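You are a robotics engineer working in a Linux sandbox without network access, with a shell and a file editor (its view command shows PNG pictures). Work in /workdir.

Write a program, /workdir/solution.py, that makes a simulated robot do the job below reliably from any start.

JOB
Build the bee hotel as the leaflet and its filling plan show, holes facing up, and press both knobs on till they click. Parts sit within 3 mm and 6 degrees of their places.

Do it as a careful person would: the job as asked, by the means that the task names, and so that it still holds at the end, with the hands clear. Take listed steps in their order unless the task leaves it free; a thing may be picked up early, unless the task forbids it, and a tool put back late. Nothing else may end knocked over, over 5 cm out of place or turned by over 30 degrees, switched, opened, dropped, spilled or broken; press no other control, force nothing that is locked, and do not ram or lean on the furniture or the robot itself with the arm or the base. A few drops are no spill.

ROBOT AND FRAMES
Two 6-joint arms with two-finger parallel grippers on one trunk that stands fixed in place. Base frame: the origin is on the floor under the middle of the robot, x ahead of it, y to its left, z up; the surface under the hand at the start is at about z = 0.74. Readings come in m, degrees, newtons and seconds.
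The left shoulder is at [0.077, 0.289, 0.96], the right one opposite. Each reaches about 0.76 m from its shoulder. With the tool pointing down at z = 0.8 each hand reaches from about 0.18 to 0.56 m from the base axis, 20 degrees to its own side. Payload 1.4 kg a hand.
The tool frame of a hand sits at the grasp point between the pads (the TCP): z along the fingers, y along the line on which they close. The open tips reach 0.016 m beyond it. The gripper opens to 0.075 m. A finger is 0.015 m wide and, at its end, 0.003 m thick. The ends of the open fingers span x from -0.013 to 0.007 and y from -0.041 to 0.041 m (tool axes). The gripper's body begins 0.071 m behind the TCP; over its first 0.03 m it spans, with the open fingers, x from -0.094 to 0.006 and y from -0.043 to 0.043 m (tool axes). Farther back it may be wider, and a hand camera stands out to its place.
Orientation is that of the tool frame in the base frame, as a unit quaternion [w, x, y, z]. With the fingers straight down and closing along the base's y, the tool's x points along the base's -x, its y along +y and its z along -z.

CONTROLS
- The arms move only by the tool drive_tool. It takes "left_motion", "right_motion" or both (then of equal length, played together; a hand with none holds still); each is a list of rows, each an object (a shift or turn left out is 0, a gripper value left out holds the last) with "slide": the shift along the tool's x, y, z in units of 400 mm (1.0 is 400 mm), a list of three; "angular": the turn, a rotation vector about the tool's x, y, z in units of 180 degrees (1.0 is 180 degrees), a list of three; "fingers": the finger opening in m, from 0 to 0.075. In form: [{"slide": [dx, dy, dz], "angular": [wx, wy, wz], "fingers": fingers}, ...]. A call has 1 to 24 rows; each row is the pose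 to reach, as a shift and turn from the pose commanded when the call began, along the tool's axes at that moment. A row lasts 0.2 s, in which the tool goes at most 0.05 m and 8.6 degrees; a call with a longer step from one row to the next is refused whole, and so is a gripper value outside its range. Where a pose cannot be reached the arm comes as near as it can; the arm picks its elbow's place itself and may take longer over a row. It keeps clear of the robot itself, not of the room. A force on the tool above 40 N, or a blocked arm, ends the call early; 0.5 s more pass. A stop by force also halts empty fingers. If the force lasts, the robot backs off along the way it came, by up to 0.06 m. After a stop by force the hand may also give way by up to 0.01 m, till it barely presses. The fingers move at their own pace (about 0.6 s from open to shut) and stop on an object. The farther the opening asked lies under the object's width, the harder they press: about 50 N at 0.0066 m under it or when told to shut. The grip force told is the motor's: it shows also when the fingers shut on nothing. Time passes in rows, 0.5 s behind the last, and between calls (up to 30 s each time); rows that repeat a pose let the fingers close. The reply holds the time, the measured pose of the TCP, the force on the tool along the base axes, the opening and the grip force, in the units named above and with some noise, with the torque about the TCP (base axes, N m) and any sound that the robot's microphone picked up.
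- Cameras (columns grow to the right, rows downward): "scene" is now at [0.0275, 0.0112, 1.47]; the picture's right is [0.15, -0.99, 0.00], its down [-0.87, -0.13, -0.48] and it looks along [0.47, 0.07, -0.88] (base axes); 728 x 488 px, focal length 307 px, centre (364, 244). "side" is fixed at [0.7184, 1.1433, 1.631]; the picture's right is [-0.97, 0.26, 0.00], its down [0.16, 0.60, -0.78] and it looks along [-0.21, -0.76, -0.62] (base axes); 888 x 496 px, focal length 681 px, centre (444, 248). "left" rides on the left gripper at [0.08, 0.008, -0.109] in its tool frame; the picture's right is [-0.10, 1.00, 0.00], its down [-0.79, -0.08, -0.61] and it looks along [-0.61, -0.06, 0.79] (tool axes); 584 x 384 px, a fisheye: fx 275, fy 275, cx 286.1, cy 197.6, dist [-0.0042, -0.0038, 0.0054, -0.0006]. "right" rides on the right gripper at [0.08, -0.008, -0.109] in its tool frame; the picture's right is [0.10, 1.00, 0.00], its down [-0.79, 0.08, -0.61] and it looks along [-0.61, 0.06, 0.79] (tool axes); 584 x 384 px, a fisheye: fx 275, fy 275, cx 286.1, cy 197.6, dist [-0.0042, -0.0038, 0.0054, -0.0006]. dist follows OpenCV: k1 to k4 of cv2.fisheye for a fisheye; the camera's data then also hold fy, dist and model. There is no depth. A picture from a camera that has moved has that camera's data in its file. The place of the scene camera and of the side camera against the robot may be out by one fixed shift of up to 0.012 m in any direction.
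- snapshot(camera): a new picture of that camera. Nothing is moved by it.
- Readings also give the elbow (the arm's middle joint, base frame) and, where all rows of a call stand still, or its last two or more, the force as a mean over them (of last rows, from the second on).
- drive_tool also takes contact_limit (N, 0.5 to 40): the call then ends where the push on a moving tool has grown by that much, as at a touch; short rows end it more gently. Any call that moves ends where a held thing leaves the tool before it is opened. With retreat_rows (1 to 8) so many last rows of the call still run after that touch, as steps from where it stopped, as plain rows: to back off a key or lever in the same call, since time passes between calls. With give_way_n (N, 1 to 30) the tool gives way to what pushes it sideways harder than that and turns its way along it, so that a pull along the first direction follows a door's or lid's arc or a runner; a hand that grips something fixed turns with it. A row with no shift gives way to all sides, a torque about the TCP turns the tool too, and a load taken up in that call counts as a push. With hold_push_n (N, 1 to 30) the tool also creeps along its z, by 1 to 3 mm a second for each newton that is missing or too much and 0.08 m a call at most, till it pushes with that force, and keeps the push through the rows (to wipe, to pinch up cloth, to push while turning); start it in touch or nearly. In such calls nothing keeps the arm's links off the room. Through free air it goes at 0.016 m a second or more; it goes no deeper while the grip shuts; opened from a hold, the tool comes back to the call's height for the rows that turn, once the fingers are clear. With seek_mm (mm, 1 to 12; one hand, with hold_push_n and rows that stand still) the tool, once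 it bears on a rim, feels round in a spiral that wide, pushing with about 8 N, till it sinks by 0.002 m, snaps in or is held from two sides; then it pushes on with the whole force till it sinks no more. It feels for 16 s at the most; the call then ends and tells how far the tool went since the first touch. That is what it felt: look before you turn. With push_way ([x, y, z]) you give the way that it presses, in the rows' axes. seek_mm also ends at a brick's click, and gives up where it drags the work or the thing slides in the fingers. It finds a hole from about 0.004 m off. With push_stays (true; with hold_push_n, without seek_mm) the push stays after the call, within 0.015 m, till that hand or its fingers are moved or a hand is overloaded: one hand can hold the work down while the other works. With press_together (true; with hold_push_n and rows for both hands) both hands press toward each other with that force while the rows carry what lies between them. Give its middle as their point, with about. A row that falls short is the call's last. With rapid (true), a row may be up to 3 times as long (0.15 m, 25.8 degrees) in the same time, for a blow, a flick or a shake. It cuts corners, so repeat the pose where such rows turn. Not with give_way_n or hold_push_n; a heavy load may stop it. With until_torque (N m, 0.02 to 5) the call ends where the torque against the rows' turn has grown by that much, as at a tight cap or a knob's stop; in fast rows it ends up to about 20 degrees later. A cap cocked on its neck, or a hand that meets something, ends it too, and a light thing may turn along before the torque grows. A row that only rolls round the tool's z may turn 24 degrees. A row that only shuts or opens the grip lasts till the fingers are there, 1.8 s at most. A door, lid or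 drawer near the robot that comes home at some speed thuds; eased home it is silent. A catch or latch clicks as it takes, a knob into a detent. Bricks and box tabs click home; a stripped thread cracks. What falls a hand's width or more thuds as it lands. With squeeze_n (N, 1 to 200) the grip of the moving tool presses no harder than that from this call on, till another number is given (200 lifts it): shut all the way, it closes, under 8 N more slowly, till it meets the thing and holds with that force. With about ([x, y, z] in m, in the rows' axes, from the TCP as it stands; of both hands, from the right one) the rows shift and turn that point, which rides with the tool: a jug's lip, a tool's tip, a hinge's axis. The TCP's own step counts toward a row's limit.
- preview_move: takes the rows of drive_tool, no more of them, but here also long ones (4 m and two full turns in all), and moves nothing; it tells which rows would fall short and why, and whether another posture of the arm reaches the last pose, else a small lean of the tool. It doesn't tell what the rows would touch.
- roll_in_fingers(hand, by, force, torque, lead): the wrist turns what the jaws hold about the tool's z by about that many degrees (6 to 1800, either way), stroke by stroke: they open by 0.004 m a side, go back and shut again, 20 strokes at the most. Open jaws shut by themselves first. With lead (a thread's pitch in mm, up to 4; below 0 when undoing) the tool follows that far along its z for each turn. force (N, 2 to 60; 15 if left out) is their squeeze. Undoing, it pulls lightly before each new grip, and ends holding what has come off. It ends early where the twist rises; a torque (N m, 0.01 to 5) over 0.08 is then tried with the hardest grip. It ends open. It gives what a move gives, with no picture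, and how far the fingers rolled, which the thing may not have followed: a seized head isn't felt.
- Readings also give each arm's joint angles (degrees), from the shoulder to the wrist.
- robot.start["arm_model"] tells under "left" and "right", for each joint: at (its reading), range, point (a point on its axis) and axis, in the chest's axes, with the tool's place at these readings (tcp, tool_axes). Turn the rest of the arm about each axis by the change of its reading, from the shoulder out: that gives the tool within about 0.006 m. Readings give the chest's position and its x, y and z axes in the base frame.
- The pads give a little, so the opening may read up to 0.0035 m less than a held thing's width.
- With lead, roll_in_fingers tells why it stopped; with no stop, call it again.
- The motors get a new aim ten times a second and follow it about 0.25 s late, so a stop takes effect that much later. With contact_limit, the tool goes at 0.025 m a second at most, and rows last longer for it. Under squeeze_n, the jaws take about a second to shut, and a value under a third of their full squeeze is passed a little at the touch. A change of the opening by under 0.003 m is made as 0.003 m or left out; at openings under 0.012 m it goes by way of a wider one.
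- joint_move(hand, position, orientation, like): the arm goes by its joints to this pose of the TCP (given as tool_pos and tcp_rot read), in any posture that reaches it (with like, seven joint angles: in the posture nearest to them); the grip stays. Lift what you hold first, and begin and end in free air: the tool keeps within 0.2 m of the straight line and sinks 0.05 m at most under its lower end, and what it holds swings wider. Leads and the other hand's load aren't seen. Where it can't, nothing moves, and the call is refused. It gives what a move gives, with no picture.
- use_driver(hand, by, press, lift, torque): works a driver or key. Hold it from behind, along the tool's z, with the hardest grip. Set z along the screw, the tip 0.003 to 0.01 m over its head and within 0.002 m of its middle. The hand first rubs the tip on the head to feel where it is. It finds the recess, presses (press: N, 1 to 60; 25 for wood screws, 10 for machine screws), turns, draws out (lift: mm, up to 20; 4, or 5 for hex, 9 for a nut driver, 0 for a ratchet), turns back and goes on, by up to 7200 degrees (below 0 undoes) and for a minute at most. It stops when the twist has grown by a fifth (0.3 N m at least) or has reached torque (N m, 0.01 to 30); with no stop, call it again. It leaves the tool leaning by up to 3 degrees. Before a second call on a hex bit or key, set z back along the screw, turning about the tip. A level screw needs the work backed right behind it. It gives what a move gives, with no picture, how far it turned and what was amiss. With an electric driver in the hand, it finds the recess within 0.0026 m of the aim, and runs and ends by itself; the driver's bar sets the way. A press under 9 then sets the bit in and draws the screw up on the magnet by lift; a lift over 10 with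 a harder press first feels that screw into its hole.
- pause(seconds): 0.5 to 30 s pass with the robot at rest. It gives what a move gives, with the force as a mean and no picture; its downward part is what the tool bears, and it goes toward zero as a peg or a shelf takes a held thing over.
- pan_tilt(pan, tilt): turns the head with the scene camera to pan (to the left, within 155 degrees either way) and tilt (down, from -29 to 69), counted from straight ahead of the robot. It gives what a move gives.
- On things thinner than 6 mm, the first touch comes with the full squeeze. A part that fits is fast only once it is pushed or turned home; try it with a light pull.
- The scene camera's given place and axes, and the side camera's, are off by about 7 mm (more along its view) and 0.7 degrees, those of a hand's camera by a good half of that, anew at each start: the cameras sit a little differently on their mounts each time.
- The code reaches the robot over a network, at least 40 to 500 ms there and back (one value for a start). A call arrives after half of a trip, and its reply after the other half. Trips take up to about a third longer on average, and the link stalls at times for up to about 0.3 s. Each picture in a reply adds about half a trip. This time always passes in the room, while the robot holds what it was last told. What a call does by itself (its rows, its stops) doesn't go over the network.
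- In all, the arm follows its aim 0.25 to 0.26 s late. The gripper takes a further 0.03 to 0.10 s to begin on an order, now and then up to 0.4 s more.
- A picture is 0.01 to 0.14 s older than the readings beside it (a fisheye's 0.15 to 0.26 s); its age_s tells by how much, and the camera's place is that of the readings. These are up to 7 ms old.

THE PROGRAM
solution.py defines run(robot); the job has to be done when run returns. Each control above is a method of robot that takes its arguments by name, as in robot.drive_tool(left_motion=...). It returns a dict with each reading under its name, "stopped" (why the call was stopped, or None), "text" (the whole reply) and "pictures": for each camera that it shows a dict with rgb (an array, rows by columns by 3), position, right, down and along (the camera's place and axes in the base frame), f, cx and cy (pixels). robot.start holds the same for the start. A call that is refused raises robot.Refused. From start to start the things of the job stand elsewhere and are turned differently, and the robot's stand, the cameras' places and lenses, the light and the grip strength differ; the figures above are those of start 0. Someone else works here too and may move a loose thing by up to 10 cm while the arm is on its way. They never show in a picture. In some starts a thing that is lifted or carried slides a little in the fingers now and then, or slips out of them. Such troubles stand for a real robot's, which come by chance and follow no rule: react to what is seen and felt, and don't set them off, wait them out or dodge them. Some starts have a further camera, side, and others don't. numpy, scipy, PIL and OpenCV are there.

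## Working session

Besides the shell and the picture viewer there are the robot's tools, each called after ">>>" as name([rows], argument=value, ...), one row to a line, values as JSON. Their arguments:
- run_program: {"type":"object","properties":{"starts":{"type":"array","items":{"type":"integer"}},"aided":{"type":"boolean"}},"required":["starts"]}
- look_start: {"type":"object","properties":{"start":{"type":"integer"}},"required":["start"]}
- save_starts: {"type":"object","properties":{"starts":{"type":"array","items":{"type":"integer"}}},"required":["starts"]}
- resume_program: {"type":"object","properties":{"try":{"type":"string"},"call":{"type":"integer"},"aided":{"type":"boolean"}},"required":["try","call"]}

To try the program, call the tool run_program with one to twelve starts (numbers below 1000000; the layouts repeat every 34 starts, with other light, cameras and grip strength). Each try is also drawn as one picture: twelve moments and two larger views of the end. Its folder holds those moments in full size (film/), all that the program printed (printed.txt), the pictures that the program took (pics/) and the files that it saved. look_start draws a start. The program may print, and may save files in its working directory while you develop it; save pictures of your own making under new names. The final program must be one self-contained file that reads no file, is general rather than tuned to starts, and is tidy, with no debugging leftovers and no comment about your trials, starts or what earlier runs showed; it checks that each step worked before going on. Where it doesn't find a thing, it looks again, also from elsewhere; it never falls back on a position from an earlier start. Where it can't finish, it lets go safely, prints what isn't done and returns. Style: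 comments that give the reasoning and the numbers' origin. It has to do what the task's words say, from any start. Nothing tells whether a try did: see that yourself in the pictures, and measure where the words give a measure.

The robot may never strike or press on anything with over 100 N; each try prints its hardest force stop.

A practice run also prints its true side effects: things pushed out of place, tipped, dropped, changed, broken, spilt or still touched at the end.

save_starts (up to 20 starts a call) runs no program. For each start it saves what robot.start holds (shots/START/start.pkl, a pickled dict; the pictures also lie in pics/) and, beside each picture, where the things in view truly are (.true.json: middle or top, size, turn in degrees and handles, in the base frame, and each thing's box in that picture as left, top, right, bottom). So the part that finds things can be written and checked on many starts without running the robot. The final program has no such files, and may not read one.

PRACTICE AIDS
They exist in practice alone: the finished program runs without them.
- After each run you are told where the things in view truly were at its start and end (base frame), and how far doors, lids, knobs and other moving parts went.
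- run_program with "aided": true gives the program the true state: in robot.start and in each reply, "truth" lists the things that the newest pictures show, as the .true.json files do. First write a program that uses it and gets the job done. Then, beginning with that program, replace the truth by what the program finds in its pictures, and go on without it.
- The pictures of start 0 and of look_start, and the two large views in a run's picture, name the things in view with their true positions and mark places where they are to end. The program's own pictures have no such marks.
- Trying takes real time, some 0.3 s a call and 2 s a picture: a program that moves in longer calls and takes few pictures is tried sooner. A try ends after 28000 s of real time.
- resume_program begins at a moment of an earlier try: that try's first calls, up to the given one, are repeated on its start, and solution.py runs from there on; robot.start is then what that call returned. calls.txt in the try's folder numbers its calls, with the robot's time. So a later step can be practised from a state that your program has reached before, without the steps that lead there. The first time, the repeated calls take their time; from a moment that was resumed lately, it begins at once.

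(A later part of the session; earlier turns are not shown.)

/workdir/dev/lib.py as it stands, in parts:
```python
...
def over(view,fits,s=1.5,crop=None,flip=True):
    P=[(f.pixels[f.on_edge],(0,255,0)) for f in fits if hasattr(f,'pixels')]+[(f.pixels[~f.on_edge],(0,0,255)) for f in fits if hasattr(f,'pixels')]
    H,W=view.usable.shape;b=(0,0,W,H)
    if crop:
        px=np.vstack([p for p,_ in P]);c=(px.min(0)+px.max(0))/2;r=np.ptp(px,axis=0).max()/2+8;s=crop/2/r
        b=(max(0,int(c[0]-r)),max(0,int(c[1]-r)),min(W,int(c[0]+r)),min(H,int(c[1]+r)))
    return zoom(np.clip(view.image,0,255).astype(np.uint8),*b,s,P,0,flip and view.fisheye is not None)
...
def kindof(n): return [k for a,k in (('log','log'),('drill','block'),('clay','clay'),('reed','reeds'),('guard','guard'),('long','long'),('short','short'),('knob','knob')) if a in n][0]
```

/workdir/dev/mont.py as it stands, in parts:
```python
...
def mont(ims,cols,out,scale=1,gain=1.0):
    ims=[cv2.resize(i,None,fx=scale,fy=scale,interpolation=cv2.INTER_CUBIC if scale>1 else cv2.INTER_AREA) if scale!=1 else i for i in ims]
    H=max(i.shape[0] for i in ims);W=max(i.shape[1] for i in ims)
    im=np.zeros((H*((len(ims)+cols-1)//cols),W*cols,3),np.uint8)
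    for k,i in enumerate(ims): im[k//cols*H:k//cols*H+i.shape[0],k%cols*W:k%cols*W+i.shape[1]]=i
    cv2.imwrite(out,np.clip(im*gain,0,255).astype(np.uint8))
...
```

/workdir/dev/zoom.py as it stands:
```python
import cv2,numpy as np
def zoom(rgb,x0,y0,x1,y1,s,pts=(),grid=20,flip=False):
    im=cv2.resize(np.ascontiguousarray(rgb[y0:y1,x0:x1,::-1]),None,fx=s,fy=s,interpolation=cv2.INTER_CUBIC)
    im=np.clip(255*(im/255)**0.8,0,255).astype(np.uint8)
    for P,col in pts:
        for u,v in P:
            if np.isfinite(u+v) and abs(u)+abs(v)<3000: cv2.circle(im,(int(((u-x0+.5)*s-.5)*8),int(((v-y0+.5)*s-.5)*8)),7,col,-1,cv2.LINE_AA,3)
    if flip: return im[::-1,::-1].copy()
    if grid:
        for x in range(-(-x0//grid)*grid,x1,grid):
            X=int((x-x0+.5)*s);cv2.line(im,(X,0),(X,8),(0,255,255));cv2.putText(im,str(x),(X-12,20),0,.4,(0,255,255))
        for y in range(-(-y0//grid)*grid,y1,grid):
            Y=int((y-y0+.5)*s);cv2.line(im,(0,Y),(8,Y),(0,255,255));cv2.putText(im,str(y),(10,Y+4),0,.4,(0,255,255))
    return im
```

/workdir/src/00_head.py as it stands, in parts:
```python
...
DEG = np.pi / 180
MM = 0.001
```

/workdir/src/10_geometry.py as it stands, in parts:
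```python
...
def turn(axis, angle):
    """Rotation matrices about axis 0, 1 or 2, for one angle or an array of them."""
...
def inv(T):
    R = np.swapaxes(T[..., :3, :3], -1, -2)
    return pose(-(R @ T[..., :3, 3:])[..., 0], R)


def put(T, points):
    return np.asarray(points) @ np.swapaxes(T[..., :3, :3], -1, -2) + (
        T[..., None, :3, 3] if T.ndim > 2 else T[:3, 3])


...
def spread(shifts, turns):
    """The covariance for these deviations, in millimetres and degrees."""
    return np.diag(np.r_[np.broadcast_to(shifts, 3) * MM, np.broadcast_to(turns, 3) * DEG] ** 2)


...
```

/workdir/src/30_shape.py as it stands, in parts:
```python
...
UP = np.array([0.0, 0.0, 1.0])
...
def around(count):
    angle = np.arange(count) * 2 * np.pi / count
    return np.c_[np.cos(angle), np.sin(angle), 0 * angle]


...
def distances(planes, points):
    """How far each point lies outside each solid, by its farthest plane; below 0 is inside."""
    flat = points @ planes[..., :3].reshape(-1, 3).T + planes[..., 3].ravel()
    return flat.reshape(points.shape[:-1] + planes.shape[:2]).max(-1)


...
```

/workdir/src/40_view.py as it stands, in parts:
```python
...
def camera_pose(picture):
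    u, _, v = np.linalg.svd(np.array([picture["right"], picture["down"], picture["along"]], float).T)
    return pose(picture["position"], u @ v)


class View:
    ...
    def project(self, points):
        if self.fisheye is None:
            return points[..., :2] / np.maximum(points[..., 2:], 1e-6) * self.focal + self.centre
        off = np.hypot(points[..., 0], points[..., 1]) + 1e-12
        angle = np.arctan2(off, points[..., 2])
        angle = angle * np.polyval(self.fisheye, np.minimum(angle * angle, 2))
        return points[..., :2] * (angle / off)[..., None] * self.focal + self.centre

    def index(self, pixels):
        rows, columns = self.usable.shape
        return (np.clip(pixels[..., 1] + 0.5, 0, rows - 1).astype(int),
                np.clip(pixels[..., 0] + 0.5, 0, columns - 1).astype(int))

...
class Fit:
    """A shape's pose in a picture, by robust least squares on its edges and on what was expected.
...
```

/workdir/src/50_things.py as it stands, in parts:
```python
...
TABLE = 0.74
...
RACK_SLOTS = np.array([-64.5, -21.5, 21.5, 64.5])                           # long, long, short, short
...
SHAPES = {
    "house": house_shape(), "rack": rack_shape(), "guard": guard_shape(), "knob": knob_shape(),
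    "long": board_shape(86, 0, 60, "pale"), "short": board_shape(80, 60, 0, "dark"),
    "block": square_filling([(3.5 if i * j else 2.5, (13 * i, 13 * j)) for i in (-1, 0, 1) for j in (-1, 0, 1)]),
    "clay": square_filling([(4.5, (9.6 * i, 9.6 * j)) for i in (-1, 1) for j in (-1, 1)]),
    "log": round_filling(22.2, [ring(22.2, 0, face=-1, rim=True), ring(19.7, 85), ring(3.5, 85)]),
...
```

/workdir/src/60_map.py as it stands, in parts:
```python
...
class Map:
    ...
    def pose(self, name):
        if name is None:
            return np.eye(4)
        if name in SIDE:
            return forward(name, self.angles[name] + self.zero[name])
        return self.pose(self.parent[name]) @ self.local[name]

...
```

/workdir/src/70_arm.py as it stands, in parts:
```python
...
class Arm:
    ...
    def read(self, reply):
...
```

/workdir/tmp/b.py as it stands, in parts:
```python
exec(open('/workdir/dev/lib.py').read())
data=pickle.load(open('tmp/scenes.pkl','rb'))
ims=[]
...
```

View /workdir/tmp/a.png

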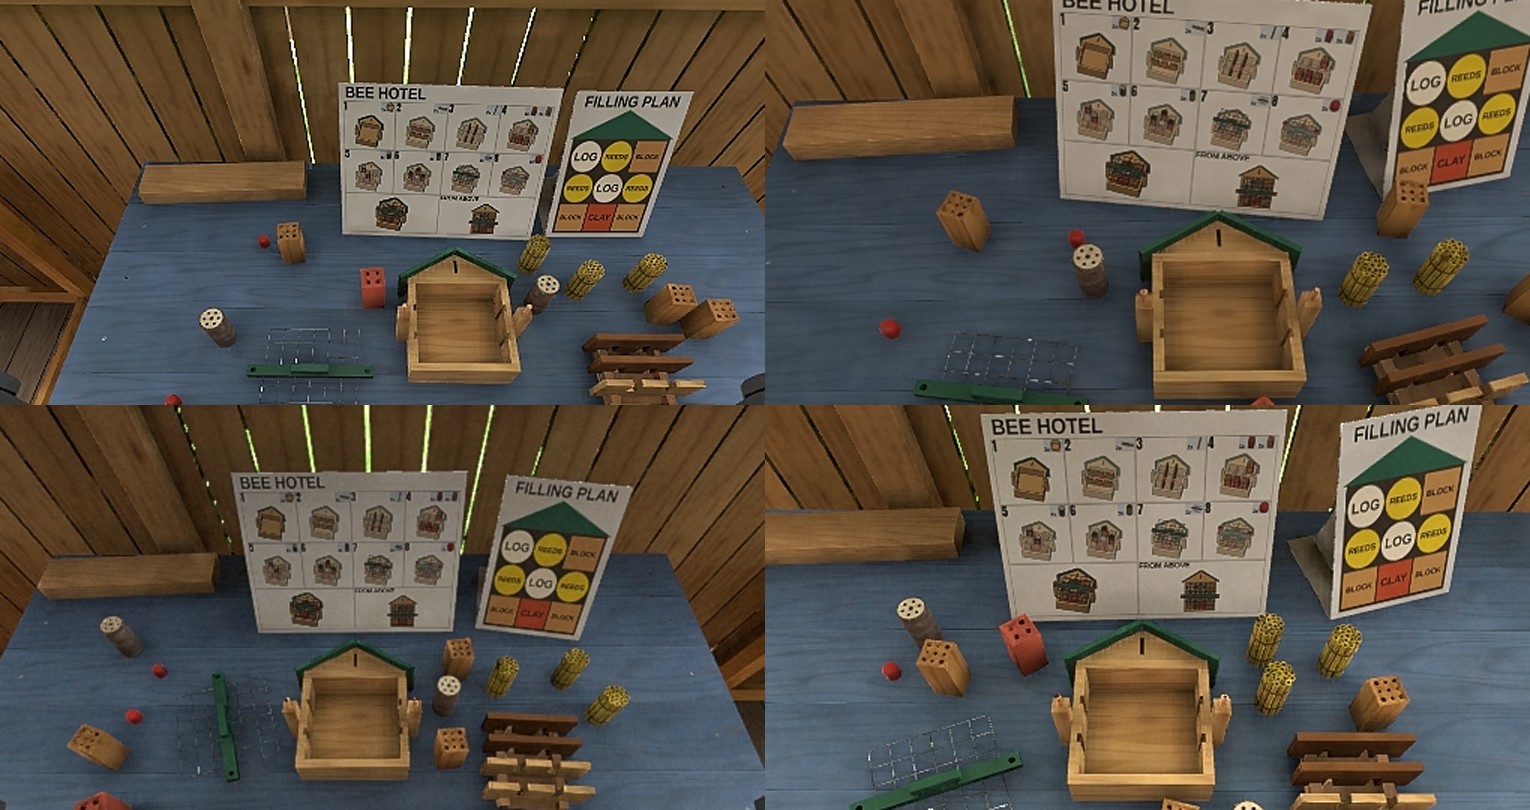

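```bash
cd /workdir && cat > src/55_find.py <<'E'
# ---------------------------------------------------------------------------------------------
# Finding things by their colours.  Light and colour cast differ, so every colour is taken
# against the table's blue, as the logarithms of red / green, green / blue and green.
# ---------------------------------------------------------------------------------------------

COLOURS = {"table": (0, 0, 0), "wood": (0.43, 0.6, 0.3), "dark": (0.55, 0.58, -0.1), "block": (0.52, 0.71, -0.05),
           "clay": (0.9, 0.45, -0.4), "reeds": (0.35, 0.98, 0), "sawn": (0.27, 0.37, 0.55), "log": (0.32, 0.34, 0),
           "green": (-0.3, 0.42, -0.1), "red": (1.17, 0.26, -0.5), "paper": (0.18, 0.22, 0.6)}
COLOUR_SCATTER = np.float32([0.09, 0.12, 0.6])              # shade changes the brightness most
WORK_AREA = (0.16, 0.78), (-0.7, 0.7)                       # the table, short of the wall behind it


def patch(xs, ys, zs):
    return np.stack(np.meshgrid(xs, ys, zs), -1).reshape(-1, 3) * MM


def filling_pattern(top, side):
    """For a filling turned so that its x points away from the camera."""
    beside = np.vstack([patch([0], [-35, 35], [10, 45, 85]), patch([-36], [-12, 0, 12], [0]),
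                        patch([36], [-12, 0, 12], [85])])
    return [(top, 0.5, np.vstack([around(8) * 15 * MM, around(4) * 7 * MM]) + UP * 85 * MM),
            (side, 0.5, patch([-13], [-12, 0, 12], [4, 18, 32, 46])), (side, -0.5, beside)]


def on_card(across, up):
    return patch([0], across, up) @ turn(1, 30 * DEG).T


def card_pattern(half):
    return [("paper", 0.5, on_card(np.linspace(8 - half, half - 8, 12), [8])),
            ("paper", 0.5, on_card([6 - half, half - 6], np.linspace(20, 280, 10))),
            ("paper", -0.4, on_card([-14 - half, half + 14], np.linspace(20, 280, 10))),
            ("paper", -0.4, patch([-14], np.linspace(-half, half, 12), [0]))]


def rack_pattern(slots):
    """For the rack with dividers in these of its slots."""
    return [("wood" if slot < 2 else "dark", 1 / len(slots),
             patch([-76, -60, -46, -12, 0, 12, 46, 60, 76], [RACK_SLOTS[slot]], [65])) for slot in slots] + [
        ("table", 0.2, patch([-100, 100], [-64, -21, 21, 64], [65]))]


# A pattern lists (colour, weight, points): where a colour should show, or, below 0, should not.
PATTERNS = {
    "leaflet": card_pattern(210),
    "plan": [("green", 0.3, on_card([-30, 0, 30], [215]))] + [(c, 0.7 * w, at) for c, w, at in card_pattern(110)],
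    "house": [("green", 0.5, np.array([(154 - 66 * abs(t), 108 * t, 75) for t in np.linspace(-0.95, 0.95, 14)]) * MM),
              ("wood", 0.5, np.vstack([patch([-88, 88, 105], [-60, -20, 20, 60], [68]),
                                       patch([-60, 0, 60], [-89, 89], [68])]))],
    "rack": rack_pattern(range(4)),
    "guard": [("green", 1, patch(np.linspace(-114, 114, 14), [0], [12])),
              ("green", -0.5, np.vstack([patch([-135, 135], [-4, 4], [12]), patch([-90, 90], [-24, 24], [12])]))],
    "clay": filling_pattern("clay", "clay"), "reeds": filling_pattern("reeds", "reeds"),
    "log": filling_pattern("sawn", "log"), "block": filling_pattern("block", "block"),
    "knob": [("red", 1, patch([-4, 4], [-4, 4], [13])), ("red", -1, around(8) * 24 * MM + UP * 13 * MM)],
}


def places(step, yaws=None, eye=None):
    """Poses all over the table: at each of the yaws, or else facing away from the eye."""
    grid = patch(*[np.arange(a / MM, b / MM, step) for a, b in WORK_AREA], [TABLE / MM])
    if yaws is None:
        return pose(grid, turn(2, np.arctan2(grid[:, 1] - eye[1], grid[:, 0] - eye[0])))
    return pose(grid[:, None], turn(2, yaws)).reshape(-1, 4, 4)


class Colours:
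    """How much each pixel of a view looks like each colour.  Poses are in the base frame."""

    def __init__(self, view, camera):
        self.view, self.back, self.eye = view, inv(camera), camera[:3, 3]
        table = self.pixels(places(15, [0])[:, :3, 3])
        light = np.log(view.image + 6)                      # the offset tames the grain in the dark
        samples = light[table][view.usable[table]]
        blueness = samples[:, 2] - samples[:, 0]
        light = light - np.median(samples[blueness > np.percentile(blueness, 90) - 0.1], 0)
        self.shades = light @ np.float32([[1, 0, 0], [-1, 1, 1], [0, -1, 0]]) / COLOUR_SCATTER
        self.claimed = np.zeros(view.usable.shape, np.uint8)
        self.maps = {}

    def pixels(self, points):
        return self.view.index(self.view.project(put(self.back, points)))

    def likeness(self, colour, points):
        """From 0 to 1.  What cannot be seen, or belongs to a thing already found, says little."""
        if colour not in self.maps:
            off = self.shades - np.float32(COLOURS[colour]) / COLOUR_SCATTER
            self.maps[colour] = np.where(self.view.usable, np.exp(-(off * off).sum(2) / 2), 0.3)
        pixels = self.pixels(points)
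        return np.minimum(self.maps[colour][pixels], 1 - 0.65 * self.claimed[pixels])

    def claim(self, shape, T):
        for solid in shape.solids:
            pixels = self.view.project(put(self.back @ T, solid.corners))
            cv2.fillConvexPoly(self.claimed, cv2.convexHull(pixels.round().astype(np.int32)), 1)

    def scores(self, pattern, poses):
        return sum(weight * self.likeness(colour, put(poses, points)).mean(-1) for colour, weight, points in pattern)

    def best(self, pattern, poses):
        """The likeliest of the poses, best first, and their scores.  The first colour sifts them."""
        colour, _, points = pattern[0]
        first = self.likeness(colour, put(poses, points[::3])).mean(-1)
        poses = poses[np.argsort(-first)[:len(poses) // 12]]
        scores = self.scores(pattern, poses)
        order = np.argsort(-scores)[:600]
        return poses[order], scores[order]
E
cat > tmp/det.py <<'E'
exec(open('/workdir/dev/lib.py').read())
data=pickle.load(open('tmp/scenes.pkl','rb'))
COUNT={'leaflet':1,'plan':1,'house':1,'rack':1,'guard':1,'clay':1,'reeds':3,'log':2,'block':3,'knob':2}
ims=[]
def loaded(): 
    return [(SHAPES['rack'],np.eye(4))]+[(SHAPES['long' if i<2 else 'short'],pose([0,y*MM,.006])) for i,y in enumerate(RACK_SLOTS)]
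for s,p,th in data:
    t0=time.time();v=View(p);C=camera_pose(p);col=Colours(v,C);found=[];fits=[];out=[]
    big=places(12,np.arange(36)*10*DEG);small=places(5,eye=C[:3,3])
    for k,n in COUNT.items():
        for j in range(n+1):
            P,S=col.best(PATTERNS[k],big if k in ('leaflet','plan','house','rack','guard') else small)
            ok=np.ones(len(P),bool)
            for sh,T in found: ok&=distances(sh.planes,put(inv(T),P[:,:3,3]+UP*.012)).min(1)>(.018 if k!='knob' else .008)
            if not ok.any(): break
            T,sc=P[ok][0],S[ok][0]
            if j==n: out.append(f'({sc:.2f})');break
            parts=loaded() if k=='rack' else [(SHAPES[k],np.eye(4))]
            f=Fit(v,SHAPES[k],inv(C)@T,spread((6,6,2),(.5,.5,25 if k in('block','clay') else 4)),[(sh,inv(C)@U,.001) for sh,U in found]+[(sh,inv(C)@T@U,.002) for sh,U in parts[1:]]);fits.append(f)
            T=C@f.pose
            tt=[t for t in th if kindof(t['name'])==k]
            e=min(np.hypot(*(np.array(t['centre'][:2])-T[:2,3])) for t in tt)*1000 if tt else -1
            out.append(f'{k[:2]}{sc:.2f}/{f.match:.1f}'+(f'/{e:.0f}!' if e>18 else ''))
            for sh,U in parts: found.append((sh,T@U));col.claim(sh,T@U)
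    print(s,'%.1fs'%(time.time()-t0),' '.join(out))
    ims.append(over(v,fits,1)[:330])
mont(ims[:8],2,'tmp/a.png',1)
E
python3 tmp/det.py
```

```text
2 4.2s le0.80/0.8 (0.45) pl0.70/0.8 (0.25) ho0.63/0.8 (0.31) ra0.89/0.8 (0.69) gu0.63/0.9 (0.21) cl0.73/1.0 (0.15) re0.57/0.9 re0.54/0.9 re0.49/0.9/25! (0.14) lo0.74/1.0 lo0.58/0.9 (0.24) bl0.78/0.9 bl0.73/0.9/23! bl0.67/0.3/483! (0.61) kn0.80/0.9 kn0.80/0.9 (0.09)
3 4.4s le0.69/0.5 (0.39) pl0.60/1.0 (0.31) ho0.73/0.8 (0.26) ra0.87/0.7 (0.69) gu0.66/1.0 (0.25) cl0.81/0.9 (0.15) re0.66/0.8 re0.65/0.9 re0.61/0.9 (0.15) lo0.61/0.9 lo0.52/0.7 (0.30) bl0.81/0.8 bl0.72/1.0 bl0.66/0.7/21! (0.57) kn0.88/1.0 kn0.79/0.9 (0.04)
5 4.6s le0.62/0.7 (0.36) pl0.51/0.6 (0.29) ho0.71/0.8 (0.29) ra0.81/0.8 (0.63) gu0.60/0.8/18! (0.22) cl0.70/0.6/30! (0.19) re0.58/0.8/25! re0.53/0.9/24! re0.50/0.9/28! (0.13) lo0.70/0.8/29! lo0.49/0.4/464! (0.45) bl0.85/0.9/25! bl0.80/0.9/21! bl0.66/0.8/28! (0.53) kn0.85/0.6/23! kn0.83/0.7 (0.04)
9 4.7s le0.78/0.8 (0.34) pl0.56/0.8 (0.34) ho0.71/0.9 (0.28) ra0.84/0.6 (0.74) gu0.80/0.6/25! (0.37) cl0.74/0.8 (0.19) re0.65/0.9 re0.64/0.9 re0.59/1.0 (0.19) lo0.77/0.8 lo0.48/0.6 (0.25) bl0.86/1.0 bl0.85/1.0 bl0.69/0.3/455! (0.69) kn0.80/1.0 kn0.70/1.0 (0.11)
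22 4.7s le0.80/0.7 (0.41) pl0.70/1.0 (0.30) ho0.80/0.9 (0.28) ra0.89/0.8 (0.70) gu0.71/0.9 (0.38) cl0.59/0.5/18! (0.12) re0.59/0.8 re0.57/0.9 re0.54/0.9 (0.13) lo0.81/0.9 lo0.66/0.9 (0.22) bl0.88/0.8 bl0.69/0.9 bl0.68/0.9 (0.46) kn0.70/1.0 kn0.69/1.0 (0.06)
23 4.6s le0.54/0.8 (0.35) pl0.56/0.8 (0.32) ho0.61/0.9 (0.28) ra0.78/0.9 (0.61) gu0.70/1.0 (0.27) cl0.72/0.9 (0.15) re0.64/1.0 re0.62/0.8 re0.55/1.0 (0.18) lo0.73/0.9 lo0.72/0.8 (0.51) bl0.73/1.0 bl0.68/0.9 bl0.60/0.9 (0.51) kn0.46/1.0 kn0.31/0.9 (0.09)
25 4.6s le0.72/0.8 (0.43) pl0.52/1.0 (0.35) ho0.82/0.9 (0.29) ra0.87/0.7 (0.65) gu0.80/0.9 (0.47) cl0.70/0.9 (0.15) re0.64/0.9 re0.59/0.9 re0.55/0.9 (0.15) lo0.64/0.9/20! lo0.57/0.9 (0.23) bl0.79/1.0 bl0.68/0.9 bl0.62/1.0 (0.54) kn0.85/1.0/18! kn0.61/0.8/19! (0.15)
34 4.3s le0.70/0.8 (0.40) pl0.65/0.9 (0.30) ho0.73/0.9 (0.27) ra0.87/0.9 (0.75) gu0.66/0.7 (0.23) cl0.75/0.6/27! (0.22) re0.63/0.9 re0.62/0.9 re0.53/0.9 (0.14) lo0.66/0.9 lo0.66/0.9/28! (0.20) bl0.84/1.0 bl0.82/0.8/25! bl0.61/0.9 (0.47) kn0.64/0.9/21! kn0.60/0.8/30! (0.13)
35 4.1s le0.56/0.6 (0.46) pl0.61/0.7 (0.31) ho0.71/0.9 (0.26) ra0.75/0.8 (0.61) gu0.84/0.9 (0.28) cl0.71/1.0 (0.15) re0.55/0.8 re0.55/0.9 re0.47/0.8 (0.13) lo0.64/0.9 lo0.60/0.9 (0.50) bl0.88/0.9 bl0.70/1.0 bl0.66/0.6 (0.45) kn0.83/1.0 kn0.80/1.0 (0.12)
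36 3.7s le0.90/1.0 (0.52) pl0.74/1.0 (0.32) ho0.84/0.8 (0.30) ra0.86/0.7 (0.71) gu0.63/1.0 (0.37) cl0.76/1.0 (0.14) re0.68/0.9 re0.65/0.8 re0.54/0.9 (0.15) lo0.76/0.9 lo0.62/0.9 (0.20) bl0.84/0.9 bl0.72/1.0/19! bl0.69/0.6/23! (0.68) kn0.84/0.9 kn0.77/1.0 (0.08)
38 4.0s le0.65/1.0 (0.32) pl0.56/1.0 (0.37) ho0.63/0.8 (0.27) ra0.75/0.8 (0.65) gu0.64/1.0 (0.25) cl0.74/0.9 (0.15) re0.62/0.9 re0.60/0.9 re0.56/0.8 (0.26) lo0.75/0.9 lo0.74/0.9 (0.33) bl0.80/0.9 bl0.79/1.0 bl0.59/0.7 (0.45) kn0.82/0.7 kn0.59/0.8 (0.11)
39 3.5s le0.82/1.0 (0.37) pl0.65/0.6 (0.34) ho0.83/0.9 (0.28) ra0.80/0.8 (0.61) gu0.73/0.9 (0.40) cl0.80/0.5 (0.21) re0.55/0.9 re0.54/0.9 re0.53/0.9 (0.15) lo0.72/1.0 lo0.48/1.0 (0.48) bl0.84/1.0 bl0.81/0.9 bl0.73/0.5/449! (0.70) kn0.86/1.0 kn0.68/1.0 (0.13)
42 3.6s le0.69/0.7 (0.46) pl0.67/0.8 (0.32) ho0.78/0.8 (0.27) ra0.83/0.8 (0.69) gu0.81/0.9 (0.25) cl0.80/0.6/21! (0.20) re0.69/0.9 re0.57/0.9 re0.54/0.9 (0.14) lo0.75/0.9 lo0.68/0.9 (0.45) bl0.88/0.9 bl0.85/0.6/20! bl0.74/0.9 (0.47) kn0.83/0.9 kn0.83/1.0 (0.13)
44 3.3s le0.58/0.7 (0.35) pl0.62/0.9 (0.29) ho0.58/0.8 (0.27) ra0.94/0.8 (0.57) gu0.70/0.9 (0.34) cl0.52/0.8 (0.16) re0.57/0.9 re0.54/0.8 re0.47/0.8 (0.14) lo0.73/0.8 lo0.71/0.9 (0.41) bl0.74/0.9 bl0.71/0.8 bl0.59/0.9 (0.53) kn0.56/0.8 kn0.54/0.7 (0.08)
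45 3.6s le0.86/0.6 (0.39) pl0.53/0.8 (0.31) ho0.73/0.9 (0.29) ra0.86/0.9 (0.64) gu0.80/0.9 (0.29) cl0.75/0.9 (0.19) re0.65/0.9/27! re0.59/0.9/26! re0.51/1.0/27! (0.20) lo0.67/0.9 lo0.57/0.9/24! (0.50) bl0.80/0.8 bl0.79/0.9/22! bl0.79/0.9/30! (0.45) kn0.79/1.0 kn0.75/1.0 (0.12)
```

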